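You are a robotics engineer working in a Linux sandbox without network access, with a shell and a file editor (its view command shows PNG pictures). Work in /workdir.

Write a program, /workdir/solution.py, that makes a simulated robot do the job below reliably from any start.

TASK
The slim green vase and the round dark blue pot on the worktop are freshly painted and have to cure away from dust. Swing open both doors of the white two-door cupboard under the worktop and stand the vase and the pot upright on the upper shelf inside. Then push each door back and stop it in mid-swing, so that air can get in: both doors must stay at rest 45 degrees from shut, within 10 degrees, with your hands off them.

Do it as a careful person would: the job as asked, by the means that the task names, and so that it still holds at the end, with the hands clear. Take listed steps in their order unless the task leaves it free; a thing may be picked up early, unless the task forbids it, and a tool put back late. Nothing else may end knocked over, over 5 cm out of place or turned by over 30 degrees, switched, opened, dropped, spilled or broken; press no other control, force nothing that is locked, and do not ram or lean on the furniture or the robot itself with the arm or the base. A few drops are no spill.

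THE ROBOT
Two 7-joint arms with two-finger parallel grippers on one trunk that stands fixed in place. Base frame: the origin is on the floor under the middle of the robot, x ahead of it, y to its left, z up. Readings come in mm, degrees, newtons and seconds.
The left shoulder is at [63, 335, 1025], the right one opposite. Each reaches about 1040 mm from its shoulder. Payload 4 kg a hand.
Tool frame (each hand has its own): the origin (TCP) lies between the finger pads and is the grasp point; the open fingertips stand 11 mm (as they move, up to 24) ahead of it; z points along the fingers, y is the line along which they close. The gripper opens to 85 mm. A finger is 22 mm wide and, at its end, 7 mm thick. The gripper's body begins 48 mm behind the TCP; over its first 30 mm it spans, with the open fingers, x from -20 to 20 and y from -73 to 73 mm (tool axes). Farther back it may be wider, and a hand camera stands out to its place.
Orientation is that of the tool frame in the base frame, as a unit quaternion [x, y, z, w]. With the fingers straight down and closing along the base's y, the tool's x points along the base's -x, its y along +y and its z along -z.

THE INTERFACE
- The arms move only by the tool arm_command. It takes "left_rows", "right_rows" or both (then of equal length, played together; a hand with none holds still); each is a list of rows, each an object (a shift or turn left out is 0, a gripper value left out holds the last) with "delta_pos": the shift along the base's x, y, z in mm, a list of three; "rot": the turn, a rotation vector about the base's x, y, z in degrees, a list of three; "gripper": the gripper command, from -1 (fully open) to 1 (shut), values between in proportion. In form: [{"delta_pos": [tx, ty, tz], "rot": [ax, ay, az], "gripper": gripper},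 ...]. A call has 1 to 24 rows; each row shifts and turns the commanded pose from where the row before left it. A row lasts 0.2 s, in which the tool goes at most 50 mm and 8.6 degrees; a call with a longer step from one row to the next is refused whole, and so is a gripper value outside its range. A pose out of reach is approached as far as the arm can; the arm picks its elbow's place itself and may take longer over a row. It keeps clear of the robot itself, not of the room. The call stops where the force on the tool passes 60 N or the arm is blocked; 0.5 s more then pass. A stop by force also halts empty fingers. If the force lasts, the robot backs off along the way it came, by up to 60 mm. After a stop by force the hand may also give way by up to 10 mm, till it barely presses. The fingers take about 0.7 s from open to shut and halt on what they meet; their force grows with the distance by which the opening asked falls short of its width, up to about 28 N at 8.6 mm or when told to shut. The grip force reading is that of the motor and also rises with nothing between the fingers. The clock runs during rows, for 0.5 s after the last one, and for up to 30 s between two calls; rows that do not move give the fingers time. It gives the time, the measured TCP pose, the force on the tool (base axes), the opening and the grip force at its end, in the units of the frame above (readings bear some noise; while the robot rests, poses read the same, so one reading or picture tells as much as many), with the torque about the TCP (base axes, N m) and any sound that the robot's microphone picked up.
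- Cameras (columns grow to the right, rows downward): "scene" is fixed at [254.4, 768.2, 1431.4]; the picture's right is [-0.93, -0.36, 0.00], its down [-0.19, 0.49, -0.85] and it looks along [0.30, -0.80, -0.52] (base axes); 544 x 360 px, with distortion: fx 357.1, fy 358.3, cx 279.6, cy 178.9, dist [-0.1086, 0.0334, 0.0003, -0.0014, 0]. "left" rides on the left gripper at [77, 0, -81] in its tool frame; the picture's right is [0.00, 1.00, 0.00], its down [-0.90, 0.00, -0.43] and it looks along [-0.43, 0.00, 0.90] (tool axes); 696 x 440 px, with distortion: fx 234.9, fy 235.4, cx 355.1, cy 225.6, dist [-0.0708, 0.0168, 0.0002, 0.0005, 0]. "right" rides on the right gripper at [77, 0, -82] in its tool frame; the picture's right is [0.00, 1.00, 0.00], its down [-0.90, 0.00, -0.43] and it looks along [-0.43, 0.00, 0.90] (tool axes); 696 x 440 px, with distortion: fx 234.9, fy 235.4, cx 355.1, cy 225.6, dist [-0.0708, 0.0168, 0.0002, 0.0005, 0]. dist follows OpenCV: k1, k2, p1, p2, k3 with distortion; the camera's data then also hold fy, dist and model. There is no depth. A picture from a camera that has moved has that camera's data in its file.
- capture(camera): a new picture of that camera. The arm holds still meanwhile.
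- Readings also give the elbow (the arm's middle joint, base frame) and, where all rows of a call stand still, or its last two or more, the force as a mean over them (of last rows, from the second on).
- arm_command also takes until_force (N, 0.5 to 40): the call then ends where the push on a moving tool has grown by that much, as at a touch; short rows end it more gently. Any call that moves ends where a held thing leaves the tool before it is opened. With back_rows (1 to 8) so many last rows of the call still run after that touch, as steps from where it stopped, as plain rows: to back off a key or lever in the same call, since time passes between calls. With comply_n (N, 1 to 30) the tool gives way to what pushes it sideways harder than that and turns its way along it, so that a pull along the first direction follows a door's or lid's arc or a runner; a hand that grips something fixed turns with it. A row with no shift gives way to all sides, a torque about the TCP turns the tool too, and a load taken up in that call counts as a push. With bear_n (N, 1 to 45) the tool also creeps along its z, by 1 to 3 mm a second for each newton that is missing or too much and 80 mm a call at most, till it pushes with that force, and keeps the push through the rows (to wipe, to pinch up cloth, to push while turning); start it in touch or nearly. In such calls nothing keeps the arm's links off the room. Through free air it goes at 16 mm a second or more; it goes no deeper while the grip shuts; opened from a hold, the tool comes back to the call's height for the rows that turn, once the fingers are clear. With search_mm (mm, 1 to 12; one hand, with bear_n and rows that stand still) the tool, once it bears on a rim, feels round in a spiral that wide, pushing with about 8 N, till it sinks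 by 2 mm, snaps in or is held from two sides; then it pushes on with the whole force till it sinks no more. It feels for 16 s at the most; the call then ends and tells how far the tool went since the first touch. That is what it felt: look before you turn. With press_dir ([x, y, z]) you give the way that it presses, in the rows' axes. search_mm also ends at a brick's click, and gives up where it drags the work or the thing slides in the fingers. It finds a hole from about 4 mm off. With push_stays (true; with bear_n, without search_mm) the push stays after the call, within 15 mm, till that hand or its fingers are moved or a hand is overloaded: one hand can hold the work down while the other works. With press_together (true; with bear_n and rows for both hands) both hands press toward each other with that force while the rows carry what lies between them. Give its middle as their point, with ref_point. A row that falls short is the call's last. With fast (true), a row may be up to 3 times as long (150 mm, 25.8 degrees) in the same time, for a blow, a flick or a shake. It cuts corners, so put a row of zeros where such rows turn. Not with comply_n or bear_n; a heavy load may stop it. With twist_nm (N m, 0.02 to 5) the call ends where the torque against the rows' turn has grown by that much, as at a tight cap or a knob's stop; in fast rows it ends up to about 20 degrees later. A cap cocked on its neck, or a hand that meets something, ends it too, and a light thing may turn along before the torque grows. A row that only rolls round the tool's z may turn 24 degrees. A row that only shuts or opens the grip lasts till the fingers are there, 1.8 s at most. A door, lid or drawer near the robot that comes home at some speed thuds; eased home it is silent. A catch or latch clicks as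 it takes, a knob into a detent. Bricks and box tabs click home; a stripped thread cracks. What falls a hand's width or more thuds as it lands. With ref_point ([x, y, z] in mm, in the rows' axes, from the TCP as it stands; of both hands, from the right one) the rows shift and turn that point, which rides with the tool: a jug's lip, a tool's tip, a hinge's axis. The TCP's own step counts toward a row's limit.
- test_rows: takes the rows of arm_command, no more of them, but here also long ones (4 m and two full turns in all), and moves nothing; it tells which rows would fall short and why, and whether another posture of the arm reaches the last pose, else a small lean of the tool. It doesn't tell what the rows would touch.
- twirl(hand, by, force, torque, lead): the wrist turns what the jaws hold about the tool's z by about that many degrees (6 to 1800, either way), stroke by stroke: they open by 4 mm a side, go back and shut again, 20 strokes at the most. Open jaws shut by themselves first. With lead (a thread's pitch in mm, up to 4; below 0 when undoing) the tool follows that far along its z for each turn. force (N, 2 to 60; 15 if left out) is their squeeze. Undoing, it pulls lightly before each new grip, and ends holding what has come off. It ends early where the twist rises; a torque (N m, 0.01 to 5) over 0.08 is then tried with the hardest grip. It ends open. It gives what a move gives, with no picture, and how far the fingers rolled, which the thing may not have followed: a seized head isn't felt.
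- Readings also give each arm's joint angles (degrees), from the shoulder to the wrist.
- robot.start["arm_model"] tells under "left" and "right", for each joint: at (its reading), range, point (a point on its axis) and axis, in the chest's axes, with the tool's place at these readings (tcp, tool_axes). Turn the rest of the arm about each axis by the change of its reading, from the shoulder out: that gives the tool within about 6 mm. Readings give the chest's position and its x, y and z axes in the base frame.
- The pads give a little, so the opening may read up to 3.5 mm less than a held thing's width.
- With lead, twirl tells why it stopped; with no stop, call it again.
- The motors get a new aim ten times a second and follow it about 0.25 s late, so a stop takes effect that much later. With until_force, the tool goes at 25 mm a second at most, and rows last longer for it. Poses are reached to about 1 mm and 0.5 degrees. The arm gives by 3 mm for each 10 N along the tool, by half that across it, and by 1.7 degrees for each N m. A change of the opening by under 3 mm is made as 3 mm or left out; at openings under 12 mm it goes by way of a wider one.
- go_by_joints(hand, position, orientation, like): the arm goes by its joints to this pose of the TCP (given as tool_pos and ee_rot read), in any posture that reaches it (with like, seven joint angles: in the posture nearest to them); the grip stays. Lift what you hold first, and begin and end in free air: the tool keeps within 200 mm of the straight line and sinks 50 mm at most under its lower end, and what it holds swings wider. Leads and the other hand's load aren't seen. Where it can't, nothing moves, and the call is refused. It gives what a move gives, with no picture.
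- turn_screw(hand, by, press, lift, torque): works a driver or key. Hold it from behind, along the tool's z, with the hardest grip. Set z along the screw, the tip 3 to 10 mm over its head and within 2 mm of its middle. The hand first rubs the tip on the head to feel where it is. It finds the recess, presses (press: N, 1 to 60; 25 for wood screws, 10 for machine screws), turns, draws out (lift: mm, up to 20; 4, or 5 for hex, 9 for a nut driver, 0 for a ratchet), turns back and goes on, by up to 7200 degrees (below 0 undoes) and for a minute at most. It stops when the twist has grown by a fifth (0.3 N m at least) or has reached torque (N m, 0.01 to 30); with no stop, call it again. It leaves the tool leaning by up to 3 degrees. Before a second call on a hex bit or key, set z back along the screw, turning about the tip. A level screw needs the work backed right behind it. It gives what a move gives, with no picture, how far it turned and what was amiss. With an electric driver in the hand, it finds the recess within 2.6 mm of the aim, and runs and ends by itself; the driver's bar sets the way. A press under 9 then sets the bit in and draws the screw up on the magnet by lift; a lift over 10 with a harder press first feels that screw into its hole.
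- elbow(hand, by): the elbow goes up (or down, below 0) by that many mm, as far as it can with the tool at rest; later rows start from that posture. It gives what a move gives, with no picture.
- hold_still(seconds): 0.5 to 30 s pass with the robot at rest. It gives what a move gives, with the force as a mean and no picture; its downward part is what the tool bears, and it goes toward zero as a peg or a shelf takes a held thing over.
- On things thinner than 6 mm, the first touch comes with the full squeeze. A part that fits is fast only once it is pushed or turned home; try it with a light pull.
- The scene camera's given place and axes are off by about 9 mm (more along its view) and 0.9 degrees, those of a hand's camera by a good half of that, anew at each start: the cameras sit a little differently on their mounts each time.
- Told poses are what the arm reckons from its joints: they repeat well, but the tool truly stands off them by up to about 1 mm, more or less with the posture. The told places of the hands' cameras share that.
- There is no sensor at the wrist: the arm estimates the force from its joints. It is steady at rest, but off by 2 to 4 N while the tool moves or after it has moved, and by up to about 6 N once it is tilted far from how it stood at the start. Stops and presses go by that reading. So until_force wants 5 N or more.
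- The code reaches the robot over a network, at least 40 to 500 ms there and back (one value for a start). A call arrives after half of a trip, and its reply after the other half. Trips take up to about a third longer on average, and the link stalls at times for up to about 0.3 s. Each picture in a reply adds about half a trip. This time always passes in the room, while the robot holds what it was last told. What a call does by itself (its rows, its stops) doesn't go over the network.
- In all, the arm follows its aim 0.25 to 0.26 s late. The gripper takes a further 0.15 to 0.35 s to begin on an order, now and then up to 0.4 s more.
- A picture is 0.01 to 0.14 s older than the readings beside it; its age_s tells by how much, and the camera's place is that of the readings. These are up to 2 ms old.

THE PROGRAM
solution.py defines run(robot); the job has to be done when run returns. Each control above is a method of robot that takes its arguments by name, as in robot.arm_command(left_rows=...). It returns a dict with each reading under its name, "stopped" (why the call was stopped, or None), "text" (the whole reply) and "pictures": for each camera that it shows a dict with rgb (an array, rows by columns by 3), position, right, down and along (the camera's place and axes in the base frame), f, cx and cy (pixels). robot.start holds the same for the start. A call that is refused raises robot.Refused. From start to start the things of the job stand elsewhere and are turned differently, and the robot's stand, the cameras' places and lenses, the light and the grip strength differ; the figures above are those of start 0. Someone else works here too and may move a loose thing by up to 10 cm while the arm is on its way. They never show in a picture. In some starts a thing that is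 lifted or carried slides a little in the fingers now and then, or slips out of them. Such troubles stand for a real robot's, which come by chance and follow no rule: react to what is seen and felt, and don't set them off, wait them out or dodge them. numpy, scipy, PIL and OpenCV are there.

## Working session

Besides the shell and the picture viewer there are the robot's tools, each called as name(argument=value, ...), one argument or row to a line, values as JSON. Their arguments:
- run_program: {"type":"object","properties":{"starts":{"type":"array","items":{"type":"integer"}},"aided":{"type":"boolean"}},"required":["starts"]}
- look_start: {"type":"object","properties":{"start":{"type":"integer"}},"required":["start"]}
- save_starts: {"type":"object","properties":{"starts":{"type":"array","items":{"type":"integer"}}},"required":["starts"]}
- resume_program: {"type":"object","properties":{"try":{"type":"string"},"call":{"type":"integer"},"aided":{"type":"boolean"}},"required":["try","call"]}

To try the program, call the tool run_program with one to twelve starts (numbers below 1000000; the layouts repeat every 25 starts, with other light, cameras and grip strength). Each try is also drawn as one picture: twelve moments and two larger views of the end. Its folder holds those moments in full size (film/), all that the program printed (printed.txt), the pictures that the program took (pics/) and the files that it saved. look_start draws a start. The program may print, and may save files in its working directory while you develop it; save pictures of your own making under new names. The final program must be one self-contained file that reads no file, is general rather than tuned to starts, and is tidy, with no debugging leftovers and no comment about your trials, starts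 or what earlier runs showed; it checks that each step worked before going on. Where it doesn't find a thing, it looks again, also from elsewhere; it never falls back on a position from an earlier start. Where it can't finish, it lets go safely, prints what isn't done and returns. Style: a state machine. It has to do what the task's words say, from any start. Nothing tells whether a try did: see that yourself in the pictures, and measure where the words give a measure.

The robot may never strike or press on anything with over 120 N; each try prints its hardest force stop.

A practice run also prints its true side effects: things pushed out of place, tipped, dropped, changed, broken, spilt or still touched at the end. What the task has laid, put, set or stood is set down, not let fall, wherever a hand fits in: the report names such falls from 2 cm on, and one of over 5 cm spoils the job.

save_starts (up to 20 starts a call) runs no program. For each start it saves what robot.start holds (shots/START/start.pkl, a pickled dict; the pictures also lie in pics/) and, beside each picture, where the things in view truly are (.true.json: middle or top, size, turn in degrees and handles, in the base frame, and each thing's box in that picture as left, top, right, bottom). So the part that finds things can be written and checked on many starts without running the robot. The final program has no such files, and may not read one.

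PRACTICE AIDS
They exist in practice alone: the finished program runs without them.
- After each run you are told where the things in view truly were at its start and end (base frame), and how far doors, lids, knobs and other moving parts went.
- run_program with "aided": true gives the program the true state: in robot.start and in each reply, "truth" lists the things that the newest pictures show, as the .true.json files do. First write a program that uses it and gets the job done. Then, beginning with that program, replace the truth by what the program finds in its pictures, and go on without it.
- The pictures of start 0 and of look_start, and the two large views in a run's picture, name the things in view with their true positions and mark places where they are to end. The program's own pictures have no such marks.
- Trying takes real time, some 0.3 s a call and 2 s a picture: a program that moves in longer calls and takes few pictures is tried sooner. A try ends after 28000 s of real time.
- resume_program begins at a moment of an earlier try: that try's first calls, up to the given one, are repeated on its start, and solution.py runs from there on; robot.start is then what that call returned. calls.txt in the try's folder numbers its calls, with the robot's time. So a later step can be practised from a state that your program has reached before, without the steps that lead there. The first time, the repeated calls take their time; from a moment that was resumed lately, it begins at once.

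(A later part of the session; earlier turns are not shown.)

```bash
cd /workdir && ls -la . src dev && cat src/10_head.py src/20_model.py
```

```text
.:
total 96
drwxr-xr-x 10 agent agent  4096 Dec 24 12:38 .
drwxr-xr-x 22 root  root   4096 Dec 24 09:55 ..
drwxr-xr-x  2 agent agent  4096 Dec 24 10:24 __pycache__
drwxr-xr-x  3 agent agent  4096 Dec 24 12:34 dev
drwxr-xr-x  2 agent agent  4096 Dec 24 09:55 pics
drwxr-xr-x 38 agent agent  4096 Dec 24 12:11 runs
drwxr-xr-x 27 agent agent  4096 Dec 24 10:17 shots
-rw-r--r--  1 agent agent 47225 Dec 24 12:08 solution.py
drwxr-xr-x  2 agent agent  4096 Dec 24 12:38 src
drwxr-xr-x  2 agent agent  4096 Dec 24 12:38 src_proto
drwxr-xr-x  3 agent agent  4096 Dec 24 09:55 start0
-rw-r--r--  1 agent agent   698 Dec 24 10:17 tab.py

dev:
total 108
drwxr-xr-x  3 agent agent 4096 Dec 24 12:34 .
drwxr-xr-x 10 agent agent 4096 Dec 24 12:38 ..
drwxr-xr-x  2 agent agent 4096 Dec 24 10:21 __pycache__
-rw-r--r--  1 agent agent  237 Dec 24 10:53 build.py
-rw-r--r--  1 agent agent 1087 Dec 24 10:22 cam.py
-rw-r--r--  1 agent agent 2949 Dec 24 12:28 data.py
-rw-r--r--  1 agent agent 2462 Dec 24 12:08 exp_grip.py
-rw-r--r--  1 agent agent 3110 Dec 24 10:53 fake.py
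-rw-r--r--  1 agent agent  232 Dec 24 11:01 fakeall.sh
-rw-r--r--  1 agent agent 9196 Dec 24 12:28 fits.pkl
-rw-r--r--  1 agent agent 1733 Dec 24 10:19 kin.py
-rw-r--r--  1 agent agent 2000 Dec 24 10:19 lib.py
-rw-r--r--  1 agent agent  401 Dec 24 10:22 mont.py
-rw-r--r--  1 agent agent 1097 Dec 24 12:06 slides.py
-rw-r--r--  1 agent agent  594 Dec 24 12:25 t_cup.py
-rw-r--r--  1 agent agent  590 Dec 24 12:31 t_door.py
-rw-r--r--  1 agent agent  380 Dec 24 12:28 t_fit.py
-rw-r--r--  1 agent agent 1284 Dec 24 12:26 t_geo.py
-rw-r--r--  1 agent agent 1177 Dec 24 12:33 t_hand.py
-rw-r--r--  1 agent agent  598 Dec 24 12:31 t_tex.py
-rw-r--r--  1 agent agent  620 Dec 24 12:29 t_thing.py
-rw-r--r--  1 agent agent  788 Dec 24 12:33 t_tub.py
-rw-r--r--  1 agent agent  570 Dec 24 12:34 t_v.py
-rw-r--r--  1 agent agent 5107 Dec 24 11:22 wrap.py

src:
total 84
drwxr-xr-x  2 agent agent  4096 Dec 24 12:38 .
drwxr-xr-x 10 agent agent  4096 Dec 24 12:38 ..
-rw-r--r--  1 agent agent  4829 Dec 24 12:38 10_head.py
-rw-r--r--  1 agent agent 17496 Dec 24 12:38 20_model.py
-rw-r--r--  1 agent agent  7501 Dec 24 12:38 30_ways.py
-rw-r--r--  1 agent agent 11226 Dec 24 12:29 40_vision.py
-rw-r--r--  1 agent agent   833 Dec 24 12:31 41_doors.py
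-rw-r--r--  1 agent agent  6965 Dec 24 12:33 42_things.py
-rw-r--r--  1 agent agent  5265 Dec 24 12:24 50_moves.py
-rw-r--r--  1 agent agent  6413 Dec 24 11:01 60_job.py
"""Put the vase and the pot on the upper shelf of the cupboard and leave both doors at 45 degrees.

The job is a state machine (class Job). Cameras give the place of the cupboard, its doors and
the things; a model of the arms and the room chooses grips and routes that keep clear of
everything else. Lengths are in mm and angles in degrees. A tool pose is the row
[x, y, z, yaw, pitch]: the fingers head along yaw, dip by pitch and close along a level line.
"""
from collections import Counter
from dataclasses import dataclass, field
from enum import Enum, auto

import cv2
import numpy as np
from scipy.ndimage import gaussian_filter1d, map_coordinates, maximum_filter1d, median_filter
from scipy.optimize import least_squares
from scipy.spatial.transform import Rotation, Slerp

HANDS = ("left", "right")
SIDE = {"left": 1, "right": -1}

# The furniture, in the cupboard's frame: the origin is on the floor under the seam between the
# door faces, u points into the cupboard, v to the left and z up.
HINGE_V = 449.0
DOOR_WIDTH, DOOR_THICK, DOOR_BOTTOM, DOOR_TOP = 447.0, 18.0, 152.0, 827.0
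HANDLE_ALONG, HANDLE_OUT, HANDLE_Z = 402.5, 38.0, 710.0
TOP_FRONT, TOP_END, TOP_UNDER, TOP_Z = -30.0, 450.0, 830.0, 870.0
SHELF_FRONT, SHELF_Z, CEILING_Z, INNER_V = 35.0, 500.0, 812.0, 431.0
BACK_WALL, SIDE_WALL = 570.0, -870.0
PLATE = ([-110, -455, 700], [170, 455, 740])

AJAR, WIDE_OPEN, AIRING = 32.0, 96.0, 45.0
FULL_OPENING = 85.0
HAND_CAMERA = np.array([77.0, 0.0, -81.0])


@dataclass(frozen=True)
class Kind:
    """A round thing's outline and the way that it is held."""
    name: str
    levels: tuple       # heights above its foot
    radii: tuple        # its radius at these heights
    grip_height: float = 0
    grip_aside: float = 0   # from its axis to the TCP, along the closing line
    grip_short: float = 0   # how far the TCP stays behind the gripped spot
    pitches: tuple = ()
    opening: float = FULL_OPENING
    held_width: tuple = ()

    @property
    def height(self):
        return self.levels[-1]

    @property
    def radius(self):
        return max(self.radii)


VASE = Kind("vase", (0, 45, 52, 94, 125, 134, 151), (24.5, 32, 32.3, 24.5, 19, 18, 21.5),
            grip_height=130, grip_aside=0, grip_short=6, pitches=(18, 34), opening=85, held_width=(28, 52))
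POT = Kind("pot", (0, 5, 15, 33, 73, 100), (46, 53, 61.5, 64, 61.5, 59.5),
           grip_height=90, grip_aside=58, grip_short=0, pitches=(38, 43), opening=40, held_width=(3, 18))
TUB = Kind("tub", (0, 120), (48, 64))


class Setback(Exception):
    """A step did not work."""


class NoWay(Setback):
    """No move was found that keeps clear of everything."""


def heading(yaw):
    yaw = np.radians(yaw)
    return np.stack([np.cos(yaw), np.sin(yaw)], -1)


def turned(xy, yaw):
    c, s = np.cos(np.radians(yaw)), np.sin(np.radians(yaw))
    return np.stack([c * xy[..., 0] - s * xy[..., 1], s * xy[..., 0] + c * xy[..., 1]], -1)


def columns(*values):
    return np.stack(np.broadcast_arrays(*values), -1).astype(float)


def tool_axes(pose):
    """Rotation matrices of tool poses; the camera is on top."""
    yaw, pitch = np.radians(pose[..., 3]), np.radians(pose[..., 4])
    z = columns(np.cos(yaw) * np.cos(pitch), np.sin(yaw) * np.cos(pitch), -np.sin(pitch))
    y = columns(np.sin(yaw), -np.cos(yaw), 0)
    return np.stack([np.cross(y, z), y, z], -1)


def shifted(pose, back=0.0, up=0.0):
    """The pose drawn back along the fingers and raised."""
    pose = np.array(pose, float)
    pose[..., :3] -= np.asarray(back)[..., None] * tool_axes(pose)[..., 2]
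    pose[..., 2] += up
    return pose


def between(start, end, steps):
    """Poses (candidates, steps, 5) on the line from start, left out, to end."""
    share = np.linspace(0, 1, steps + 1)[1:, None]
    return start[:, None] + share * (end - start)[:, None]


@dataclass
class Cupboard:
    """Where the cupboard stands in the base frame."""
    x: float
    y: float
    yaw: float

    def to_base(self, points):
        points = np.array(points, float)
        points[..., :2] = turned(points[..., :2], self.yaw) + [self.x, self.y]
        return points

    def from_base(self, points):
        points = np.array(points, float)
        points[..., :2] = turned(points[..., :2] - [self.x, self.y], -self.yaw)
        return points

    def door_yaw(self, door, angle):
        """The heading that meets a door's outer face squarely."""
        return self.yaw - SIDE[door] * angle

    def door_point(self, door, angle, along, inward, z):
        """A point given by its distance from the hinge and its depth behind the outer face."""
        side, a = SIDE[door], np.radians(angle)
        u = inward * np.cos(a) - along * np.sin(a)
        v = side * (HINGE_V - along * np.cos(a) - inward * np.sin(a))
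        return self.to_base(columns(u, v, z))


# ---------------------------------------------------------------- the arms and the room

class Arm:
    """Kinematics of one arm, for many postures at once."""

    def __init__(self, start, hand):
        model = start["arm_model"][hand]
        chest_axes, chest = np.array(start["chest axes"]), np.array(start["chest position"])
        self.at, self.range = np.array(model["at"]), np.array(model["range"])
        self.points = np.array(model["point"]) @ chest_axes + chest
        axes = np.array(model["axis"]) @ chest_axes
        self.axes = axes / np.linalg.norm(axes, axis=1, keepdims=True)
        self.cross = np.array([np.cross(np.eye(3), axis) for axis in self.axes])
        self.tcp = np.array(model["tcp"]) @ chest_axes + chest
        self.tool = Rotation.from_matrix(chest_axes.T @ np.array(model["tool_axes"]).T).as_matrix()

    def forward(self, q):
        """TCPs, tool axes, joint points and joint axes."""
        turn = np.radians(q - self.at)[..., None, None]
        steps = np.eye(3) + np.sin(turn) * self.cross + (1 - np.cos(turn)) * (self.cross @ self.cross)
        rot, shift = np.tile(np.eye(3), (len(q), 1, 1)), np.zeros((len(q), 3))
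        points, axes = np.empty((2, len(q), 7, 3))
        for i in range(7):
            points[:, i], axes[:, i] = rot @ self.points[i] + shift, rot @ self.axes[i]
            rot = rot @ steps[:, i]
            shift = points[:, i] - rot @ self.points[i]
        return rot @ self.tcp + shift, rot @ self.tool, points, axes

    def inverse(self, pose, q, rounds):
        """Moves postures to poses by the least joint motion, as the robot does. Tells which got there."""
        goal = tool_axes(pose)
        for i in range(rounds + 1):
            tcp, rot, points, axes = self.forward(q)
            twist = Rotation.from_matrix(goal @ rot.transpose(0, 2, 1)).as_rotvec()
            error = np.concatenate([pose[:, :3] - tcp, 300 * twist], 1)
            if i == rounds:
                return q, np.linalg.norm(error, axis=1) < 2
            jacobian = np.concatenate([np.cross(axes, tcp[:, None] - points), 300 * axes], 2)
            gram = jacobian.transpose(0, 2, 1) @ jacobian + 100 * np.eye(6)
            step = np.degrees(jacobian @ np.linalg.solve(gram, error[..., None]))[..., 0]
            step *= np.minimum(1, 25 / (np.abs(step).max(1, keepdims=True) + 1e-9))
            q = np.clip(q + step, self.range[:, 0], self.range[:, 1])

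    def slack(self, q):
        return np.minimum(q - self.range[:, 0], self.range[:, 1] - q).min(1)

    def body(self, q, opening, load=None):
        """The arm, the hand and what it holds as balls: {part: (centres, radii)}."""
        tcp, rot, points, axes = self.forward(q)
        shoulder, elbow, wrist = points[:, 1], points[:, 3], points[:, 5]
        upper = [(shoulder + t * (elbow - shoulder), 52) for t in (0.3, 0.47, 0.64, 0.82)]
        upper += [(elbow + s * 30 * axes[:, 3], 52) for s in (-1, 1)]
        lower = [(elbow + t * (wrist - elbow), 46) for t in (0.22, 0.42, 0.62, 0.81)]
        lower += [(wrist + s * 24 * axes[:, 5], 42) for s in (-1, 1)]
        parts = {name: (np.stack([c for c, _ in balls], 1), np.array([r for _, r in balls], float))
                 for name, balls in (("upper", upper), ("lower", lower))}
        half = opening / 2
        hand = [(0, 0, z, 45) for z in (-265, -225, -185, -150, -112)]
        hand += [(-42, 0, -105, 24), (58, -26, -150, 22), (58, 26, -150, 22), (83, 0, -91, 21), (0, 0, -70, 24)]
        hand += [(0, s * (43 + half / 4), -68, 21) for s in (-1, 1)]
        fingers = [(0, s * (half + y), z, r) for s in (-1, 1) for y, z, r in ((18, -32, 17), (5, -6, 12), (3, 12, 12))]
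        for name, balls in (("hand", np.array(hand)), ("fingers", np.array(fingers))):
            parts[name] = (tcp[:, None] + balls[:, :3] @ rot.transpose(0, 2, 1), balls[:, 3])
        if load is not None:
            kind, aside = load
            foot = tcp + rot @ [0, aside * kind.grip_aside, kind.grip_short] - [0, 0, kind.grip_height]
            balls = thing_balls(kind)
            parts["load"] = (foot[:, None] + balls[:, :3], balls[:, 3])
        return parts


def thing_balls(kind):
    """A standing thing as balls [x, y, z, radius] over its foot."""
    if kind.radius < 40:
        heights = np.linspace(kind.radii[0], kind.height - 18, 5)
        return columns(0, 0, heights, np.interp(heights, kind.levels, kind.radii) + 2)
    ring = (kind.radius - 21) * heading(np.arange(0, 360, 36))
    return np.vstack([columns(*ring.T, z, 22) for z in (22, kind.height - 20)])


def box_distance(points, low, high):
    beyond = np.maximum(np.asarray(low, float) - points, points - np.asarray(high, float))
    outside = np.maximum(beyond, 0)
    return np.sqrt(np.einsum("...i,...i", outside, outside)) + np.minimum(beyond.max(-1), 0)


def column_distance(points, foot, radius, height):
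    aside = np.hypot(points[..., 0] - foot[0], points[..., 1] - foot[1]) - radius
    above = np.abs(points[..., 2] - foot[2] - height / 2) - height / 2
    return np.hypot(np.maximum(aside, 0), np.maximum(above, 0)) + np.minimum(np.maximum(aside, above), 0)


@dataclass
class Leg:
    """A stretch of a tool's way, for many candidates at once, and what holds along it."""
    name: str
    poses: np.ndarray = None
    opening: float = FULL_OPENING
    load: tuple = None                          # a kind and the side of the tool that it is on
    door: tuple = None                          # the door that moves along and its angle at each pose
    touch: dict = field(default_factory=dict)   # solid: the parts that may meet it
    clutter_height: float = 160.0               # the worktop counts as crowded up to this height


class Room:
    """What is known of the surroundings, and how much room a posture leaves."""

    WANTED = {"upper": 70.0, "lower": 60.0, "hand": 28.0, "fingers": 16.0, "load": 18.0}
    FAR = 4000
    FURNITURE = {
        "worktop": ([TOP_FRONT, -TOP_END, TOP_UNDER], [FAR, FAR, TOP_Z]),
        "ceiling": ([DOOR_THICK, -HINGE_V, CEILING_Z], [FAR, HINGE_V, TOP_Z - 1]),
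        "shelf": ([SHELF_FRONT, -HINGE_V, 0], [FAR, HINGE_V, SHELF_Z]),
        "left side": ([0, INNER_V, 0], [FAR, FAR, TOP_UNDER]),
        "drawer knobs": ([-30, HINGE_V + 100, 0], [FAR, FAR, TOP_UNDER]),
        "right side": ([0, -HINGE_V, 0], [FAR, -INNER_V, TOP_UNDER]),
        "back row": ([340, -TOP_END, TOP_Z], [FAR, FAR, TOP_Z + 240]),
    }
    STAND = {"plate": PLATE, "column": ([-80, -80, 0], [80, 80, 700]), "mast": ([-120, -40, 740], [-10, 40, 1430]),
             "mast head": ([-120, -100, 1430], [70, 100, 1650])}

    def __init__(self, arms):
        self.arms = arms
        self.cupboard = None
        self.doors = {door: 0.0 for door in HANDS}
        self.things = {}        # kind: its foot
        self.postures = {}

    def distances(self, hand, points, leg, step):
        """Yields each solid's name and the points' distances from it."""
        local = self.cupboard.from_base(points)
        for name, (low, high) in self.FURNITURE.items():
            yield name, box_distance(local, low, high)
        yield "walls", np.minimum(BACK_WALL - local[..., 0], local[..., 1] - SIDE_WALL)
        for name, right, left in (("clutter", -TOP_END, TOP_END), ("next worktop", TOP_END, self.FAR)):
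            yield name, box_distance(local, [TOP_FRONT, right, TOP_Z], [self.FAR, left, TOP_Z + leg.clutter_height])
        for door, side in SIDE.items():
            angle = leg.door[1][step] if leg.door and leg.door[0] == door else self.doors[door]
            flat = turned(columns(local[..., 0], HINGE_V - side * local[..., 1]), -angle)
            on_door = columns(flat[..., 0], flat[..., 1], local[..., 2])
            yield door + " door", box_distance(on_door, [0, 0, DOOR_BOTTOM], [DOOR_THICK, DOOR_WIDTH, DOOR_TOP])
            yield door + " handle", box_distance(on_door, [-HANDLE_OUT - 6, HANDLE_ALONG - 6, HANDLE_Z - 75],
                                                 [0, HANDLE_ALONG + 6, HANDLE_Z + 75])
        for kind, foot in self.things.items():
            berth = 20 if kind is TUB or foot[2] < TOP_UNDER else 0
            yield kind.name, column_distance(points, foot, kind.radius + berth, kind.height)
        for name, (low, high) in self.STAND.items():
            yield name, box_distance(points, low, high)
        for owner, arm in self.arms.items():
            foot = [*arm.points[0, :2], PLATE[1][2]]
            yield "own base" if owner == hand else "other base", column_distance(points, foot, 62, 340)

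    def margin(self, hand, q, leg, step=0):
        """Per posture: 1 with all the room that is wanted, 0 at a touch or at a joint's end."""
        arm = self.arms[hand]
        parts = arm.body(q, leg.opening, leg.load)
        points = np.concatenate([c for c, _ in parts.values()], 1)
        radii = np.concatenate([r for _, r in parts.values()])
        names = np.concatenate([[name] * len(r) for name, (_, r) in parts.items()])
        nearest = np.full(points.shape[:2], np.inf)
        for solid, distance in self.distances(hand, points, leg, step):
            exempt = ("upper",) if solid == "own base" else leg.touch.get(solid, ())
            distance[:, np.isin(names, exempt)] = np.inf
            np.minimum(nearest, distance, out=nearest)
        other = HANDS[hand == "left"]
        other_body = self.arms[other].body(self.postures[other][None], FULL_OPENING)
        centres = np.concatenate([other_body[part][0][0] for part in ("upper", "lower", "hand")])
        sizes = np.concatenate([other_body[part][1] for part in ("upper", "lower", "hand")]) + 25
        squares = (points ** 2).sum(-1)[..., None] + (centres ** 2).sum(-1) - 2 * points @ centres.T
        np.minimum(nearest, (np.sqrt(np.maximum(squares, 0)) - sizes).min(-1), out=nearest)
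        ahead = ~np.isin(names, ("upper", "lower"))
        for centre in parts["upper"][0].transpose(1, 0, 2)[:4]:
            nearest[:, ahead] = np.minimum(nearest[:, ahead],
                                           np.linalg.norm(points[:, ahead] - centre[:, None], axis=-1) - 65)
        wanted = np.array([self.WANTED[name] for name in names])
        return np.minimum(((nearest - radii) / wanted).min(1), arm.slack(q) / 16)


@dataclass
class Plan:
    hand: str
    way: object         # a function from free parameters to legs and a cost
    bounds: dict        # parameter: its range
    choice: dict        # parameter: its chosen value
    legs: dict          # name: poses (steps, 5)
    posture: np.ndarray
    margin: float
    merit: float


class Planner:
    """Tries many ways of doing a move in the room model and keeps the one with the most room."""

    LEAST_MARGIN = 0.3
    USUAL_POSTURES = (np.array([-110, -15, -80, 40, -90, -100, -130]), np.array([110, 95, 80, 135, 90, 100, 130]))

    def __init__(self, room):
        self.room = room
        self.random = np.random.default_rng(0)

    def follow(self, hand, legs, q):
        """The least margin that each candidate has along its legs, from the posture q on."""
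        arm = self.room.arms[hand]
        margin, alive = np.ones(len(q)), np.arange(len(q))
        for leg in legs:
            for step in range(leg.poses.shape[1]):
                if not len(alive):
                    break
                after, reached = arm.inverse(leg.poses[alive, step], q, 3)
                smooth = (30 - np.abs(after - q).max(1)) / 14
                here = np.minimum(self.room.margin(hand, after, leg, step), smooth)
                margin[alive] = np.minimum(margin[alive], np.where(reached, here, 0))
                keep = margin[alive] > self.LEAST_MARGIN / 2
                alive, q = alive[keep], after[keep]
        return margin

    def search(self, hand, way, bounds, count, rounds=4, known=None):
        """Breeds values of the free parameters together with the arm's posture at the first pose.

        With known values, these take part too, and the arm begins from its present posture."""
        arm, now = self.room.arms[hand], self.room.postures[hand]
        low, high = np.array(list(bounds.values()), float).T
        values = np.array([list(known.values())]) if known else np.empty((0, len(low)))
        seeds = np.tile(now, (len(values), 1))
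        for turn in range(rounds):
            fresh = count if turn == 0 else count // 5
            parents = self.random.integers(len(values), size=count - fresh) if turn else np.arange(0)
            spread = 0.16 * 0.7 ** turn
            bred = values[parents] + spread * (high - low) * self.random.normal(size=(len(parents), len(low)))
            values = np.vstack([values, bred.clip(low, high), self.random.uniform(low, high, (fresh, len(low)))])
            seeds = np.vstack([seeds, seeds[parents] + 80 * spread * self.random.normal(size=(len(parents), 7)),
                               self.random.uniform(*self.USUAL_POSTURES, (fresh, 7))])
            legs, cost = way(**dict(zip(bounds, values.T)))
            if known:
                seeds = np.tile(now, (len(values), 1))
            else:
                seeds, _ = arm.inverse(legs[0].poses[:, 0], seeds, 16)
            margin = self.follow(hand, legs, seeds)
            merit = margin - cost - np.abs(seeds - now).mean(1) / 800 - (margin < self.LEAST_MARGIN)
            best = np.argsort(-merit)[:20]
            values, seeds = values[best], seeds[best]
        top = best[0]
        return Plan(hand, way, bounds, dict(zip(bounds, values[0])), {leg.name: leg.poses[top] for leg in legs},
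                    seeds[0], margin[top], merit[top])

    def best(self, what, options, good=0.6):
        """The best plan among options (hand, way, bounds); the search ends at a plan of good merit."""
        found = []
        for count in (400, 1500):
            for hand, way, bounds in options:
                found.append(self.search(hand, way, bounds, count))
                plan = max(found, key=lambda p: p.merit)
                if plan.merit >= good:
                    return plan
            if plan.margin >= 2 * self.LEAST_MARGIN:
                break
        if plan.margin < self.LEAST_MARGIN:
            raise NoWay(f"there is no clear way to {what}")
        return plan

    def adjust(self, plan, kept):
        """Fits a plan to what is known now and to the posture that the arm has. Kept parameters stay as they are."""
        bounds = {}
        for name, (low, high) in plan.bounds.items():
            value, play = plan.choice[name], 0 if name in kept else 0.2 * (high - low)
            bounds[name] = (max(low, value - play), min(high, value + play))
        adjusted = self.search(plan.hand, plan.way, bounds, 80, rounds=2, known=plan.choice)
        if adjusted.margin < max(self.LEAST_MARGIN, 0.6 * plan.margin):
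            raise Setback("the planned way is no longer clear")
        return adjusted

    def clear_stretches(self, starts, ends, surplus):
        """Tells on which straight stretches through joint space the surplus of room is never negative."""
        steps = int(np.abs(ends - starts).max() / 4) + 2
        clear = np.ones(len(starts), bool)
        shares = np.linspace(0, 1, steps)
        for some in (shares[i::4] for i in range(min(4, steps))):
            if clear.any():
                q = starts[clear, None] + some[:, None] * (ends - starts)[clear, None]
                clear[clear] = surplus(q.reshape(-1, 7)).reshape(len(q), -1).min(1) >= 0
        return clear

    def route(self, hand, goal, leg, direct=True):
        """Postures that lead from the present one to the goal on straight stretches with room to spare."""
        start, limits = self.room.postures[hand], self.room.arms[hand].range
        ends = np.array([start, goal])
        at_ends = self.room.margin(hand, ends, leg) - 0.12
        need = 0.95

        def surplus(q):
            near_ends = at_ends + np.maximum(np.abs(q[:, None] - ends).max(-1) - 6, 0) / 25
            return self.room.margin(hand, q, leg) - np.minimum(need, near_ends.min(1))

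        if direct and self.clear_stretches(start[None], goal[None], surplus)[0]:
            return [goal]
        trees = [[[start]], [[goal]]]
        for turn in range(10):
            tips = [np.array([branch[-1] for branch in tree]) for tree in trees]
            a, b = (tip[self.random.integers(len(tip), size=300)] for tip in tips)
            spread = self.random.uniform(8, 45, (300, 1))
            vias = a + self.random.uniform(-0.1, 1.1, (300, 1)) * (b - a) + spread * self.random.normal(size=(300, 7))
            vias = vias.clip(limits[:, 0] + 16, limits[:, 1] - 16)
            vias = vias[self.room.margin(hand, vias, leg) >= 0.95][:70]
            if not len(vias):
                continue
            parents = [np.abs(vias[:, None] - tip).max(-1).argmin(1) for tip in tips]
            joined = [self.clear_stretches(tip[parent], vias, surplus) for tip, parent in zip(tips, parents)]
            routes = [trees[0][parents[0][i]] + [vias[i]] + trees[1][parents[1][i]][::-1]
                      for i in np.flatnonzero(joined[0] & joined[1])]
            if routes:
                return min(routes, key=lambda r: np.linalg.norm(np.diff(r, axis=0), axis=1).sum())[1:]
            for tree, parent, free in zip(trees, parents, joined):
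                tree += [tree[parent[i]] + [vias[i]] for i in np.flatnonzero(free)]
            if turn >= 3:
                need *= 0.87
        raise Setback(f"the {hand} arm has no clear route")
```

```bash
cd /workdir && cat src/30_ways.py src/50_moves.py src/60_job.py
```

```text
# ---------------------------------------------------------------- ways of doing each move
# Each function gives an option for the planner: the hand, the way and the ranges of its parameters.

HANDLE_OPENING, FORK_OPENING, FORK_DEPTH, FORK_RISE = 44.0, 27.0, 9.0, 110.0
FIRST_LIFT, ENTRY_LIFT, SHELF_LIFT = 30.0, 45.0, 22.0
GRIPPER = ("hand", "fingers")


def looking_way(hand, target, distance, yaw, dips):
    """Points the hand's camera at a target, so that the target shows above the fingers."""
    def way(turn, dip, reach):
        sight = tool_axes(columns(0, 0, 0, yaw + turn, dip))[..., 2]
        pose = columns(*(target - reach[:, None] * sight).T, yaw + turn, dip - 15)
        pose[:, :3] -= tool_axes(pose) @ HAND_CAMERA
        return [Leg("look", pose[:, None])], np.abs(reach - distance) / 500
    return hand, way, {"turn": (-25, 25), "dip": dips, "reach": (0.8 * distance, 1.25 * distance)}


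def off_handle(pose):
    return shifted(pose, back=70, up=15)


def handle_way(hand, room, door):
    """Takes a door's handle, pulls the door ajar and draws back."""
    def way(slant, pitch, twist):
        angles = np.linspace(room.doors[door], AJAR, 9)
        bar = room.cupboard.door_point(door, angles, HANDLE_ALONG, -HANDLE_OUT, HANDLE_Z)
        yaw = room.cupboard.door_yaw(door, angles) + slant[:, None] + twist[:, None] * np.linspace(0, 1, 9)
        arc = shifted(columns(*bar.T, yaw, pitch[:, None]), back=5)
        ready = shifted(arc[:, 0], back=125)
        touch = {door + " door": ("fingers",), door + " handle": GRIPPER}
        legs = [Leg("ready", ready[:, None]),
                Leg("reach", between(ready, arc[:, 0], 4), HANDLE_OPENING, touch=touch),
                Leg("pull", arc[:, 1:], 12, door=(door, angles[1:]), touch=touch),
                Leg("leave", between(arc[:, -1], off_handle(arc[:, -1]), 3), HANDLE_OPENING,
                    door=(door, [AJAR] * 3), touch=touch)]
        return legs, np.abs(slant) / 200 + np.abs(twist) / 120 + np.abs(pitch - 22) / 200
    return hand, way, {"slant": (-40, 40), "pitch": (8, 36), "twist": (-25, 25)}


def fork_way(hand, room, door, end, facing):
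    """Sets the open fingers astride a door's top edge, pushes the door round and lifts off."""
    def way(along_first, along_last, pitch_first, pitch_last):
        start = room.doors[door]
        share = np.linspace(0, 1, int(abs(end - start) / 5) + 2)
        angles = start + share * (end - start)
        along = along_first[:, None] + share * (along_last - along_first)[:, None]
        pitch = pitch_first[:, None] + share * (pitch_last - pitch_first)[:, None]
        edge = room.cupboard.door_point(door, angles, along, DOOR_THICK / 2, DOOR_TOP - FORK_DEPTH)
        arc = columns(*np.moveaxis(edge, -1, 0), room.cupboard.door_yaw(door, angles) + 90 * facing, pitch)
        ready = shifted(arc[:, 0], up=FORK_RISE)
        touch = {door + " door": ("fingers",)}
        legs = [Leg("ready", ready[:, None]),
                Leg("reach", between(ready, arc[:, 0], 3), touch=touch),
                Leg("push", arc[:, 1:], FORK_OPENING, door=(door, angles[1:]), touch=touch),
                Leg("leave", between(arc[:, -1], shifted(arc[:, -1], up=FORK_RISE), 3),
                    door=(door, [end] * 3), touch=touch)]
        slide = np.abs(along_last - along_first) / 400 + np.abs(pitch_last - pitch_first) / 200
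        return legs, slide + (800 - along_first - along_last) / 1500
    return hand, way, {"along_first": (200, 420), "along_last": (200, 420),
                       "pitch_first": (40, 112), "pitch_last": (40, 112)}


def widest_angle(cupboard, door):
    """How far a door may open before it comes near the robot's stand."""
    angles = np.arange(60, WIDE_OPEN + 0.1, 0.5)
    corners = [cupboard.door_point(door, angles, along, inward, HANDLE_Z)
               for along, inward in ((DOOR_WIDTH, 0), (DOOR_WIDTH, DOOR_THICK), (HANDLE_ALONG, -HANDLE_OUT - 6))]
    free = np.logical_and.accumulate(box_distance(np.array(corners), *PLATE).min(0) > 10)
    return angles[max(free.sum() - 1, 0)]


def grip_pose(kind, foot, aside, yaw, pitch):
    """The tool's pose that grips a thing standing at foot, with its axis to the given side of the tool."""
    pose = columns(foot[..., 0], foot[..., 1], foot[..., 2] + kind.grip_height, yaw, pitch)
    pose[..., :3] -= aside * kind.grip_aside * tool_axes(pose)[..., 1]
    return shifted(pose, back=kind.grip_short)


def fetch_way(hand, room, kind, aside, saved_spot=None):
    """Grips a thing on the worktop, takes it out past the edge, down, and in over the shelf, and draws back.

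    It is set down well away from the saved spot on the shelf."""
    def way(slant, pitch, lift, out_u, out_share, shelf_u, shelf_v, shelf_slant):
        cupboard, foot = room.cupboard, room.things[kind]
        start_v = cupboard.from_base(foot)[1]
        out_v = start_v + out_share * (shelf_v - start_v)

        def holding(u, v, z, turn):
            return grip_pose(kind, cupboard.to_base(columns(u, v, z)), aside, cupboard.yaw + turn, pitch)

        grip = grip_pose(kind, foot, aside, cupboard.yaw + slant, pitch)
        ready = shifted(grip, back=112, up=48)
        raised = shifted(grip, up=lift)
        out = holding(out_u, out_v, TOP_Z + lift, (slant + shelf_slant) / 2)
        down = holding(out_u, (out_v + shelf_v) / 2, SHELF_Z + ENTRY_LIFT, shelf_slant)
        inside = holding(shelf_u, shelf_v, SHELF_Z + SHELF_LIFT, shelf_slant)
        placed = shifted(inside, up=-SHELF_LIFT)
        free = shifted(placed, back=60 if kind.grip_aside else 50)
        away = shifted(free, up=10)
        away[:, :2] -= 120 * heading(cupboard.yaw + shelf_slant)

        near = GRIPPER + ("load",)
        at_thing = {kind.name: near, "clutter": near, "back row": ("fingers", "load")}
        lifting = {**at_thing, "worktop": ("load",), **{other.name: ("load",) for other in room.things if other != kind}}
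        leaving = at_thing if TUB in room.things else {**at_thing, "clutter": ()}
        carrying = dict(opening=np.mean(kind.held_width), load=(kind, aside), clutter_height=125)
        legs = [Leg("ready", ready[:, None], kind.opening, touch={"back row": ("fingers",)}),
                Leg("reach", between(ready, grip, 4), kind.opening, touch=at_thing, clutter_height=125),
                Leg("lift", between(grip, raised, 2), touch=lifting, **carrying),
                Leg("out", between(raised, out, 10), touch=leaving, **carrying),
                Leg("down", between(out, down, 9), touch=leaving, **carrying),
                Leg("in", between(down, inside, 7), **carrying),
                Leg("set", placed[:, None], touch={"shelf": ("load",)}, **carrying),
                Leg("leave", np.concatenate([between(placed, free, 2), between(free, away, 3)], 1), kind.opening)]
        cost = (np.abs(slant) / 600 + np.abs(pitch - np.mean(kind.pitches)) / 150 + (lift - FIRST_LIFT) / 500
                + np.abs(shelf_slant) / 400 + np.abs(shelf_u - SHELF_FRONT - 100) / 300)
        if saved_spot is not None:
            cost = cost + np.maximum(230 - np.abs(shelf_v - saved_spot), 0) / 250
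        return legs, cost
    return hand, way, {"slant": (-70, 70), "pitch": kind.pitches, "lift": (FIRST_LIFT, 190),
                       "out_u": (-260, TOP_FRONT - kind.radius - 35), "out_share": (0, 1.3),
                       "shelf_u": (SHELF_FRONT + kind.radius + 25, SHELF_FRONT + 125),
                       "shelf_v": (-290, 290), "shelf_slant": (-50, 50)}
# ---------------------------------------------------------------- moving the real arms

class Body:
    """Sends planned moves to the robot and checks that they were made."""

    def __init__(self, robot):
        self.robot = robot
        self.arms = {hand: Arm(robot.start, hand) for hand in HANDS}
        self.room = Room(self.arms)
        self.planner = Planner(self.room)
        self.mounts = {camera: np.zeros(6) for camera in HANDS + ("scene",)}
        self.note(robot.start)

    def note(self, reply):
        self.readings = reply
        self.room.postures = {hand: np.array(reply[hand + "_joint angles"]) for hand in HANDS}
        return reply

    def tcp(self, hand):
        return np.array(self.readings[hand + "_tool_pos"])

    def axes(self, hand):
        return Rotation.from_quat(self.readings[hand + "_ee_rot"]).as_matrix()

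    def width(self, hand):
        return self.readings[hand + "_gripper_width"]

    def picture(self, camera):
        return Picture(self.robot.capture(camera=camera)["pictures"][camera], camera, self)

    def play(self, hand, rows, **options):
        for first in range(0, len(rows), 24):
            if self.note(self.robot.arm_command(**{hand + "_rows": rows[first:first + 24]}, **options))["stopped"]:
                break
        return self.readings["stopped"]

    def rows(self, hand, poses, pace):
        """Rows from the present pose through the given ones, easing in and out."""
        poses = np.atleast_2d(poses)
        places = np.vstack([self.tcp(hand), poses[:, :3]])
        turns = Rotation.from_matrix(np.concatenate([self.axes(hand)[None], tool_axes(poses)]))
        lengths = np.maximum(np.linalg.norm(np.diff(places, axis=0), axis=1) / pace,
                             np.degrees((turns[1:] * turns[:-1].inv()).magnitude()) / min(6.0, pace / 5))
        marks = np.concatenate([[0], np.cumsum(lengths + 1e-6)])
        count = int(np.ceil(marks[-1])) + 2
        weights = np.minimum(1, np.minimum(np.arange(1, count + 1), np.arange(count, 0, -1)) / 2)
        times = np.concatenate([[0], np.cumsum(weights)]) / weights.sum() * marks[-1]
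        times = times.clip(0, marks[-1])
        shifts = np.diff([np.interp(times, marks, values) for values in places.T], axis=1).T
        attitudes = Slerp(marks, turns)(times)
        twists = (attitudes[1:] * attitudes[:-1].inv()).as_rotvec(degrees=True)
        return [{"delta_pos": shift.tolist(), "rot": twist.tolist()} for shift, twist in zip(shifts, twists)]

    def follow(self, hand, poses, pace=30.0):
        """Leads the tool through poses, at up to pace mm a row."""
        stopped = self.play(hand, self.rows(hand, poses, pace))
        missed = np.linalg.norm(self.tcp(hand) - np.atleast_2d(poses)[-1, :3])
        if stopped or missed > 16:
            raise Setback(f"the {hand} hand ended {missed:.0f} mm from its goal ({stopped or 'no stop'})")

    def feel(self, hand, pose, force, pace=4.0):
        """Moves slowly towards a pose until it touches something. Tells whether it did."""
        return bool(self.play(hand, self.rows(hand, pose, pace), until_force=force))

    def set_opening(self, hand, opening, **options):
        self.play(hand, [{"gripper": float(1 - 2 * opening / FULL_OPENING)}], **options)
        return self.width(hand)

    def travel(self, hand, goal, over_worktop=False):
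        """Takes an empty hand to a posture, in stretches short enough to stay on the planned route."""
        arm = self.arms[hand]
        for attempt in range(4):
            leg = Leg("travel", opening=self.width(hand), over_worktop=over_worktop)
            try:
                for via in self.planner.route(hand, goal, leg, direct=attempt == 0):
                    start = self.room.postures[hand]
                    pieces = int(np.abs(via - start).max() / 45) + 1
                    for q in np.linspace(start, via, pieces + 1)[1:]:
                        tcp, axes, _, _ = arm.forward(q[None])
                        reply = self.note(self.robot.go_by_joints(
                            hand=hand, position=tcp[0].tolist(), like=q.tolist(),
                            orientation=Rotation.from_matrix(axes[0]).as_quat().tolist()))
                        if reply["stopped"]:
                            raise Setback(f"the {hand} arm was stopped: {reply['stopped']}")
                        if np.abs(self.room.postures[hand] - q).max() > 20:
                            raise self.robot.Refused("another posture was taken")
                return
            except self.robot.Refused:
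                continue
        raise Setback(f"the {hand} arm does not get to its posture")

    def park(self, hand):
        """Folds an arm up on its own side, out of the other's way."""
        arm, random = self.arms[hand], self.planner.random
        q = random.uniform([-70, -35, -15, 85, -15, 30, -20], [70, 5, 15, 120, 15, 75, 20], (400, 7))
        margin = self.room.margin(hand, q, Leg("park"))
        tcp = arm.forward(q)[0]
        merit = np.minimum(margin, 1.5) + np.minimum(SIDE[hand] * tcp[:, 1], 560) / 400 - tcp[:, 0] / 600
        self.travel(hand, q[merit.argmax()])

    def begin(self, plan, over_worktop=False):
        self.travel(plan.hand, plan.posture, over_worktop)


class Job:
    def __init__(self, robot):
        self.body = Body(robot)
        self.room, self.planner = self.body.room, self.body.planner
        self.robot = robot

    def others_first(self, door):
        return (door, HANDS[door == "left"])

    def look(self, hand, target, distance, yaws, dips=(40, 70)):
        way = looking_way(np.array(target), distance)
        plan = self.planner.best("a view", [(hand, way, {"yaw": yaws, "dip": dips, "reach": (0.8 * distance, 1.25 * distance)})])
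        self.body.begin(plan)
        return self.body.picture(hand)

    def widest(self, door):
        angles = np.arange(60, WIDE_OPEN + 0.1, 0.5)
        corners = [self.room.cupboard.door_point(door, angles, along, inward, 720)
                   for along, inward in ((DOOR_WIDTH, 0), (DOOR_WIDTH, DOOR_THICK), (HANDLE_ALONG, -HANDLE_OUT - 6))]
        free = np.logical_and.accumulate(box_distance(np.array(corners), *PLATE).min(0) > 10)
        return angles[max(free.sum() - 1, 0)]

    def fork(self, door, end):
        body, room = self.body, self.room
        bounds = {"along_first": (200, 420), "along_last": (200, 420), "pitch_first": (40, 112), "pitch_last": (40, 112)}
        for end in ((end, end - 6, end - 12) if end > 90 else (end,)):
            try:
                plan = self.planner.best("push", [(hand, fork_way(room.cupboard, door, room.doors[door], end, facing), bounds)
                                                  for hand in self.others_first(door) for facing in (1, -1)])
            except Setback:
                continue
            if plan.margin > 0.6:
                break
        hand = plan.hand
        self.clear_for(hand)
        body.set_opening(hand, 85)
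        body.begin(plan)
        body.picture(hand)
        body.follow(hand, plan.legs["reach"], 20)
        body.set_opening(hand, FORK_OPENING)
        body.follow(hand, plan.legs["push"], 20)
        room.doors[door] = end
        body.set_opening(hand, 85)
        body.follow(hand, plan.legs["leave"])
        body.picture(hand)
        body.park(hand)

    def clear_for(self, hand):
        pass

    def run(self):
        body, room = self.body, self.room
        room.cupboard = cup = self.robot.true_cupboard()
        for hand in HANDS:
            self.look(hand, cup.to_base([20, SIDE[hand] * 40, 840]), 560, (cup.yaw - SIDE[hand] * 20 - 25, cup.yaw - SIDE[hand] * 20 + 25), (48, 64))
            body.park(hand)
        body.picture("scene")
        for door in HANDS:
            bounds = {"slant": (-45, 45), "pitch": (8, 36), "twist": (-25, 25)}
            plan = self.planner.best("handle", [(hand, handle_way(cup, door, 0), bounds) for hand in self.others_first(door)])
            hand = plan.hand
            body.begin(plan)
            body.picture(hand)
            body.set_opening(hand, HANDLE_OPENING)
            body.follow(hand, plan.legs["reach"], 20)
            body.picture(hand)
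            body.set_opening(hand, 0, comply_n=5)
            body.follow(hand, plan.legs["pull"], 15)
            room.doors[door] = AJAR
            body.set_opening(hand, HANDLE_OPENING)
            body.follow(hand, plan.legs["leave"], 20)
            body.picture(hand)
            if hand != door:
                body.park(hand)
            self.fork(door, self.widest(door))
        for kind in (VASE, POT):
            for attempt in range(4):
                body.picture("scene")
                for k in (VASE, POT):
                    room.things[k] = self.robot.true_thing(k)
                foot = room.things[kind]
                bounds = {"slant": (-70, 70), "pitch": kind.pitches, **carry_bounds(kind)}
                options = [(hand, fetch_way(cup, kind, foot, aside), bounds)
                           for hand in (HANDS if foot[1] > 0 else HANDS[::-1])
                           for aside in ((SIDE[hand], -SIDE[hand]) if kind.grip_aside else (0,))]
                plan = self.planner.best("fetch", options)
                hand = plan.hand
                grip = plan.legs["reach"][-1]
                aside = np.sign(tool_axes(grip)[:, 1] @ (foot - grip[:3])) if kind.grip_aside else 0
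                body.set_opening(hand, kind.opening)
                body.begin(plan, True)
                moved = False
                for k in (None, 1, 3):
                    if k:
                        body.follow(hand, plan.legs["reach"][k], 15)
                    body.picture(hand)
                    if np.linalg.norm(self.robot.true_thing(kind) - foot) > 5:
                        print("MOVED", kind.name, k, foot, self.robot.true_thing(kind))
                        moved = True
                        break
                if moved:
                    body.follow(hand, plan.legs["ready"])
                    room.things[kind] = self.robot.true_thing(kind)
                    body.follow(hand, shifted(plan.legs["ready"][0], back=60, up=60))
                    body.park(hand)
                    continue
                body.set_opening(hand, 0)
                del room.things[kind]
                lost = False
                for name in ("lift", "out", "down", "in"):
                    body.follow(hand, plan.legs[name], 15 if name == "lift" else 25)
                    body.picture(hand)
                    if not kind.held_width[0] < body.width(hand) < kind.held_width[1]:
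                        print("LOST", kind.name, name)
                        lost = True
                        break
                if lost:
                    if name != "lift":
                        return
                    body.follow(hand, shifted(plan.legs["lift"][-1], back=100, up=80))
                    body.picture(hand)
                    body.park(hand)
                    continue
                body.feel(hand, shifted(plan.legs["set"][-1], up=-10), 6)
                body.picture(hand)
                body.set_opening(hand, kind.opening)
                body.follow(hand, plan.legs["free"], 15)
                body.follow(hand, plan.legs["away"])
                body.picture(hand)
                room.things[kind] = self.robot.true_thing(kind)
                body.park(hand)
                break
        for door in HANDS:
            self.fork(door, AIRING)
        self.robot.hold_still(seconds=10)
        for camera in ("left", "right", "scene"):
            body.picture(camera)


def run(robot):
    Job(robot).run()
```

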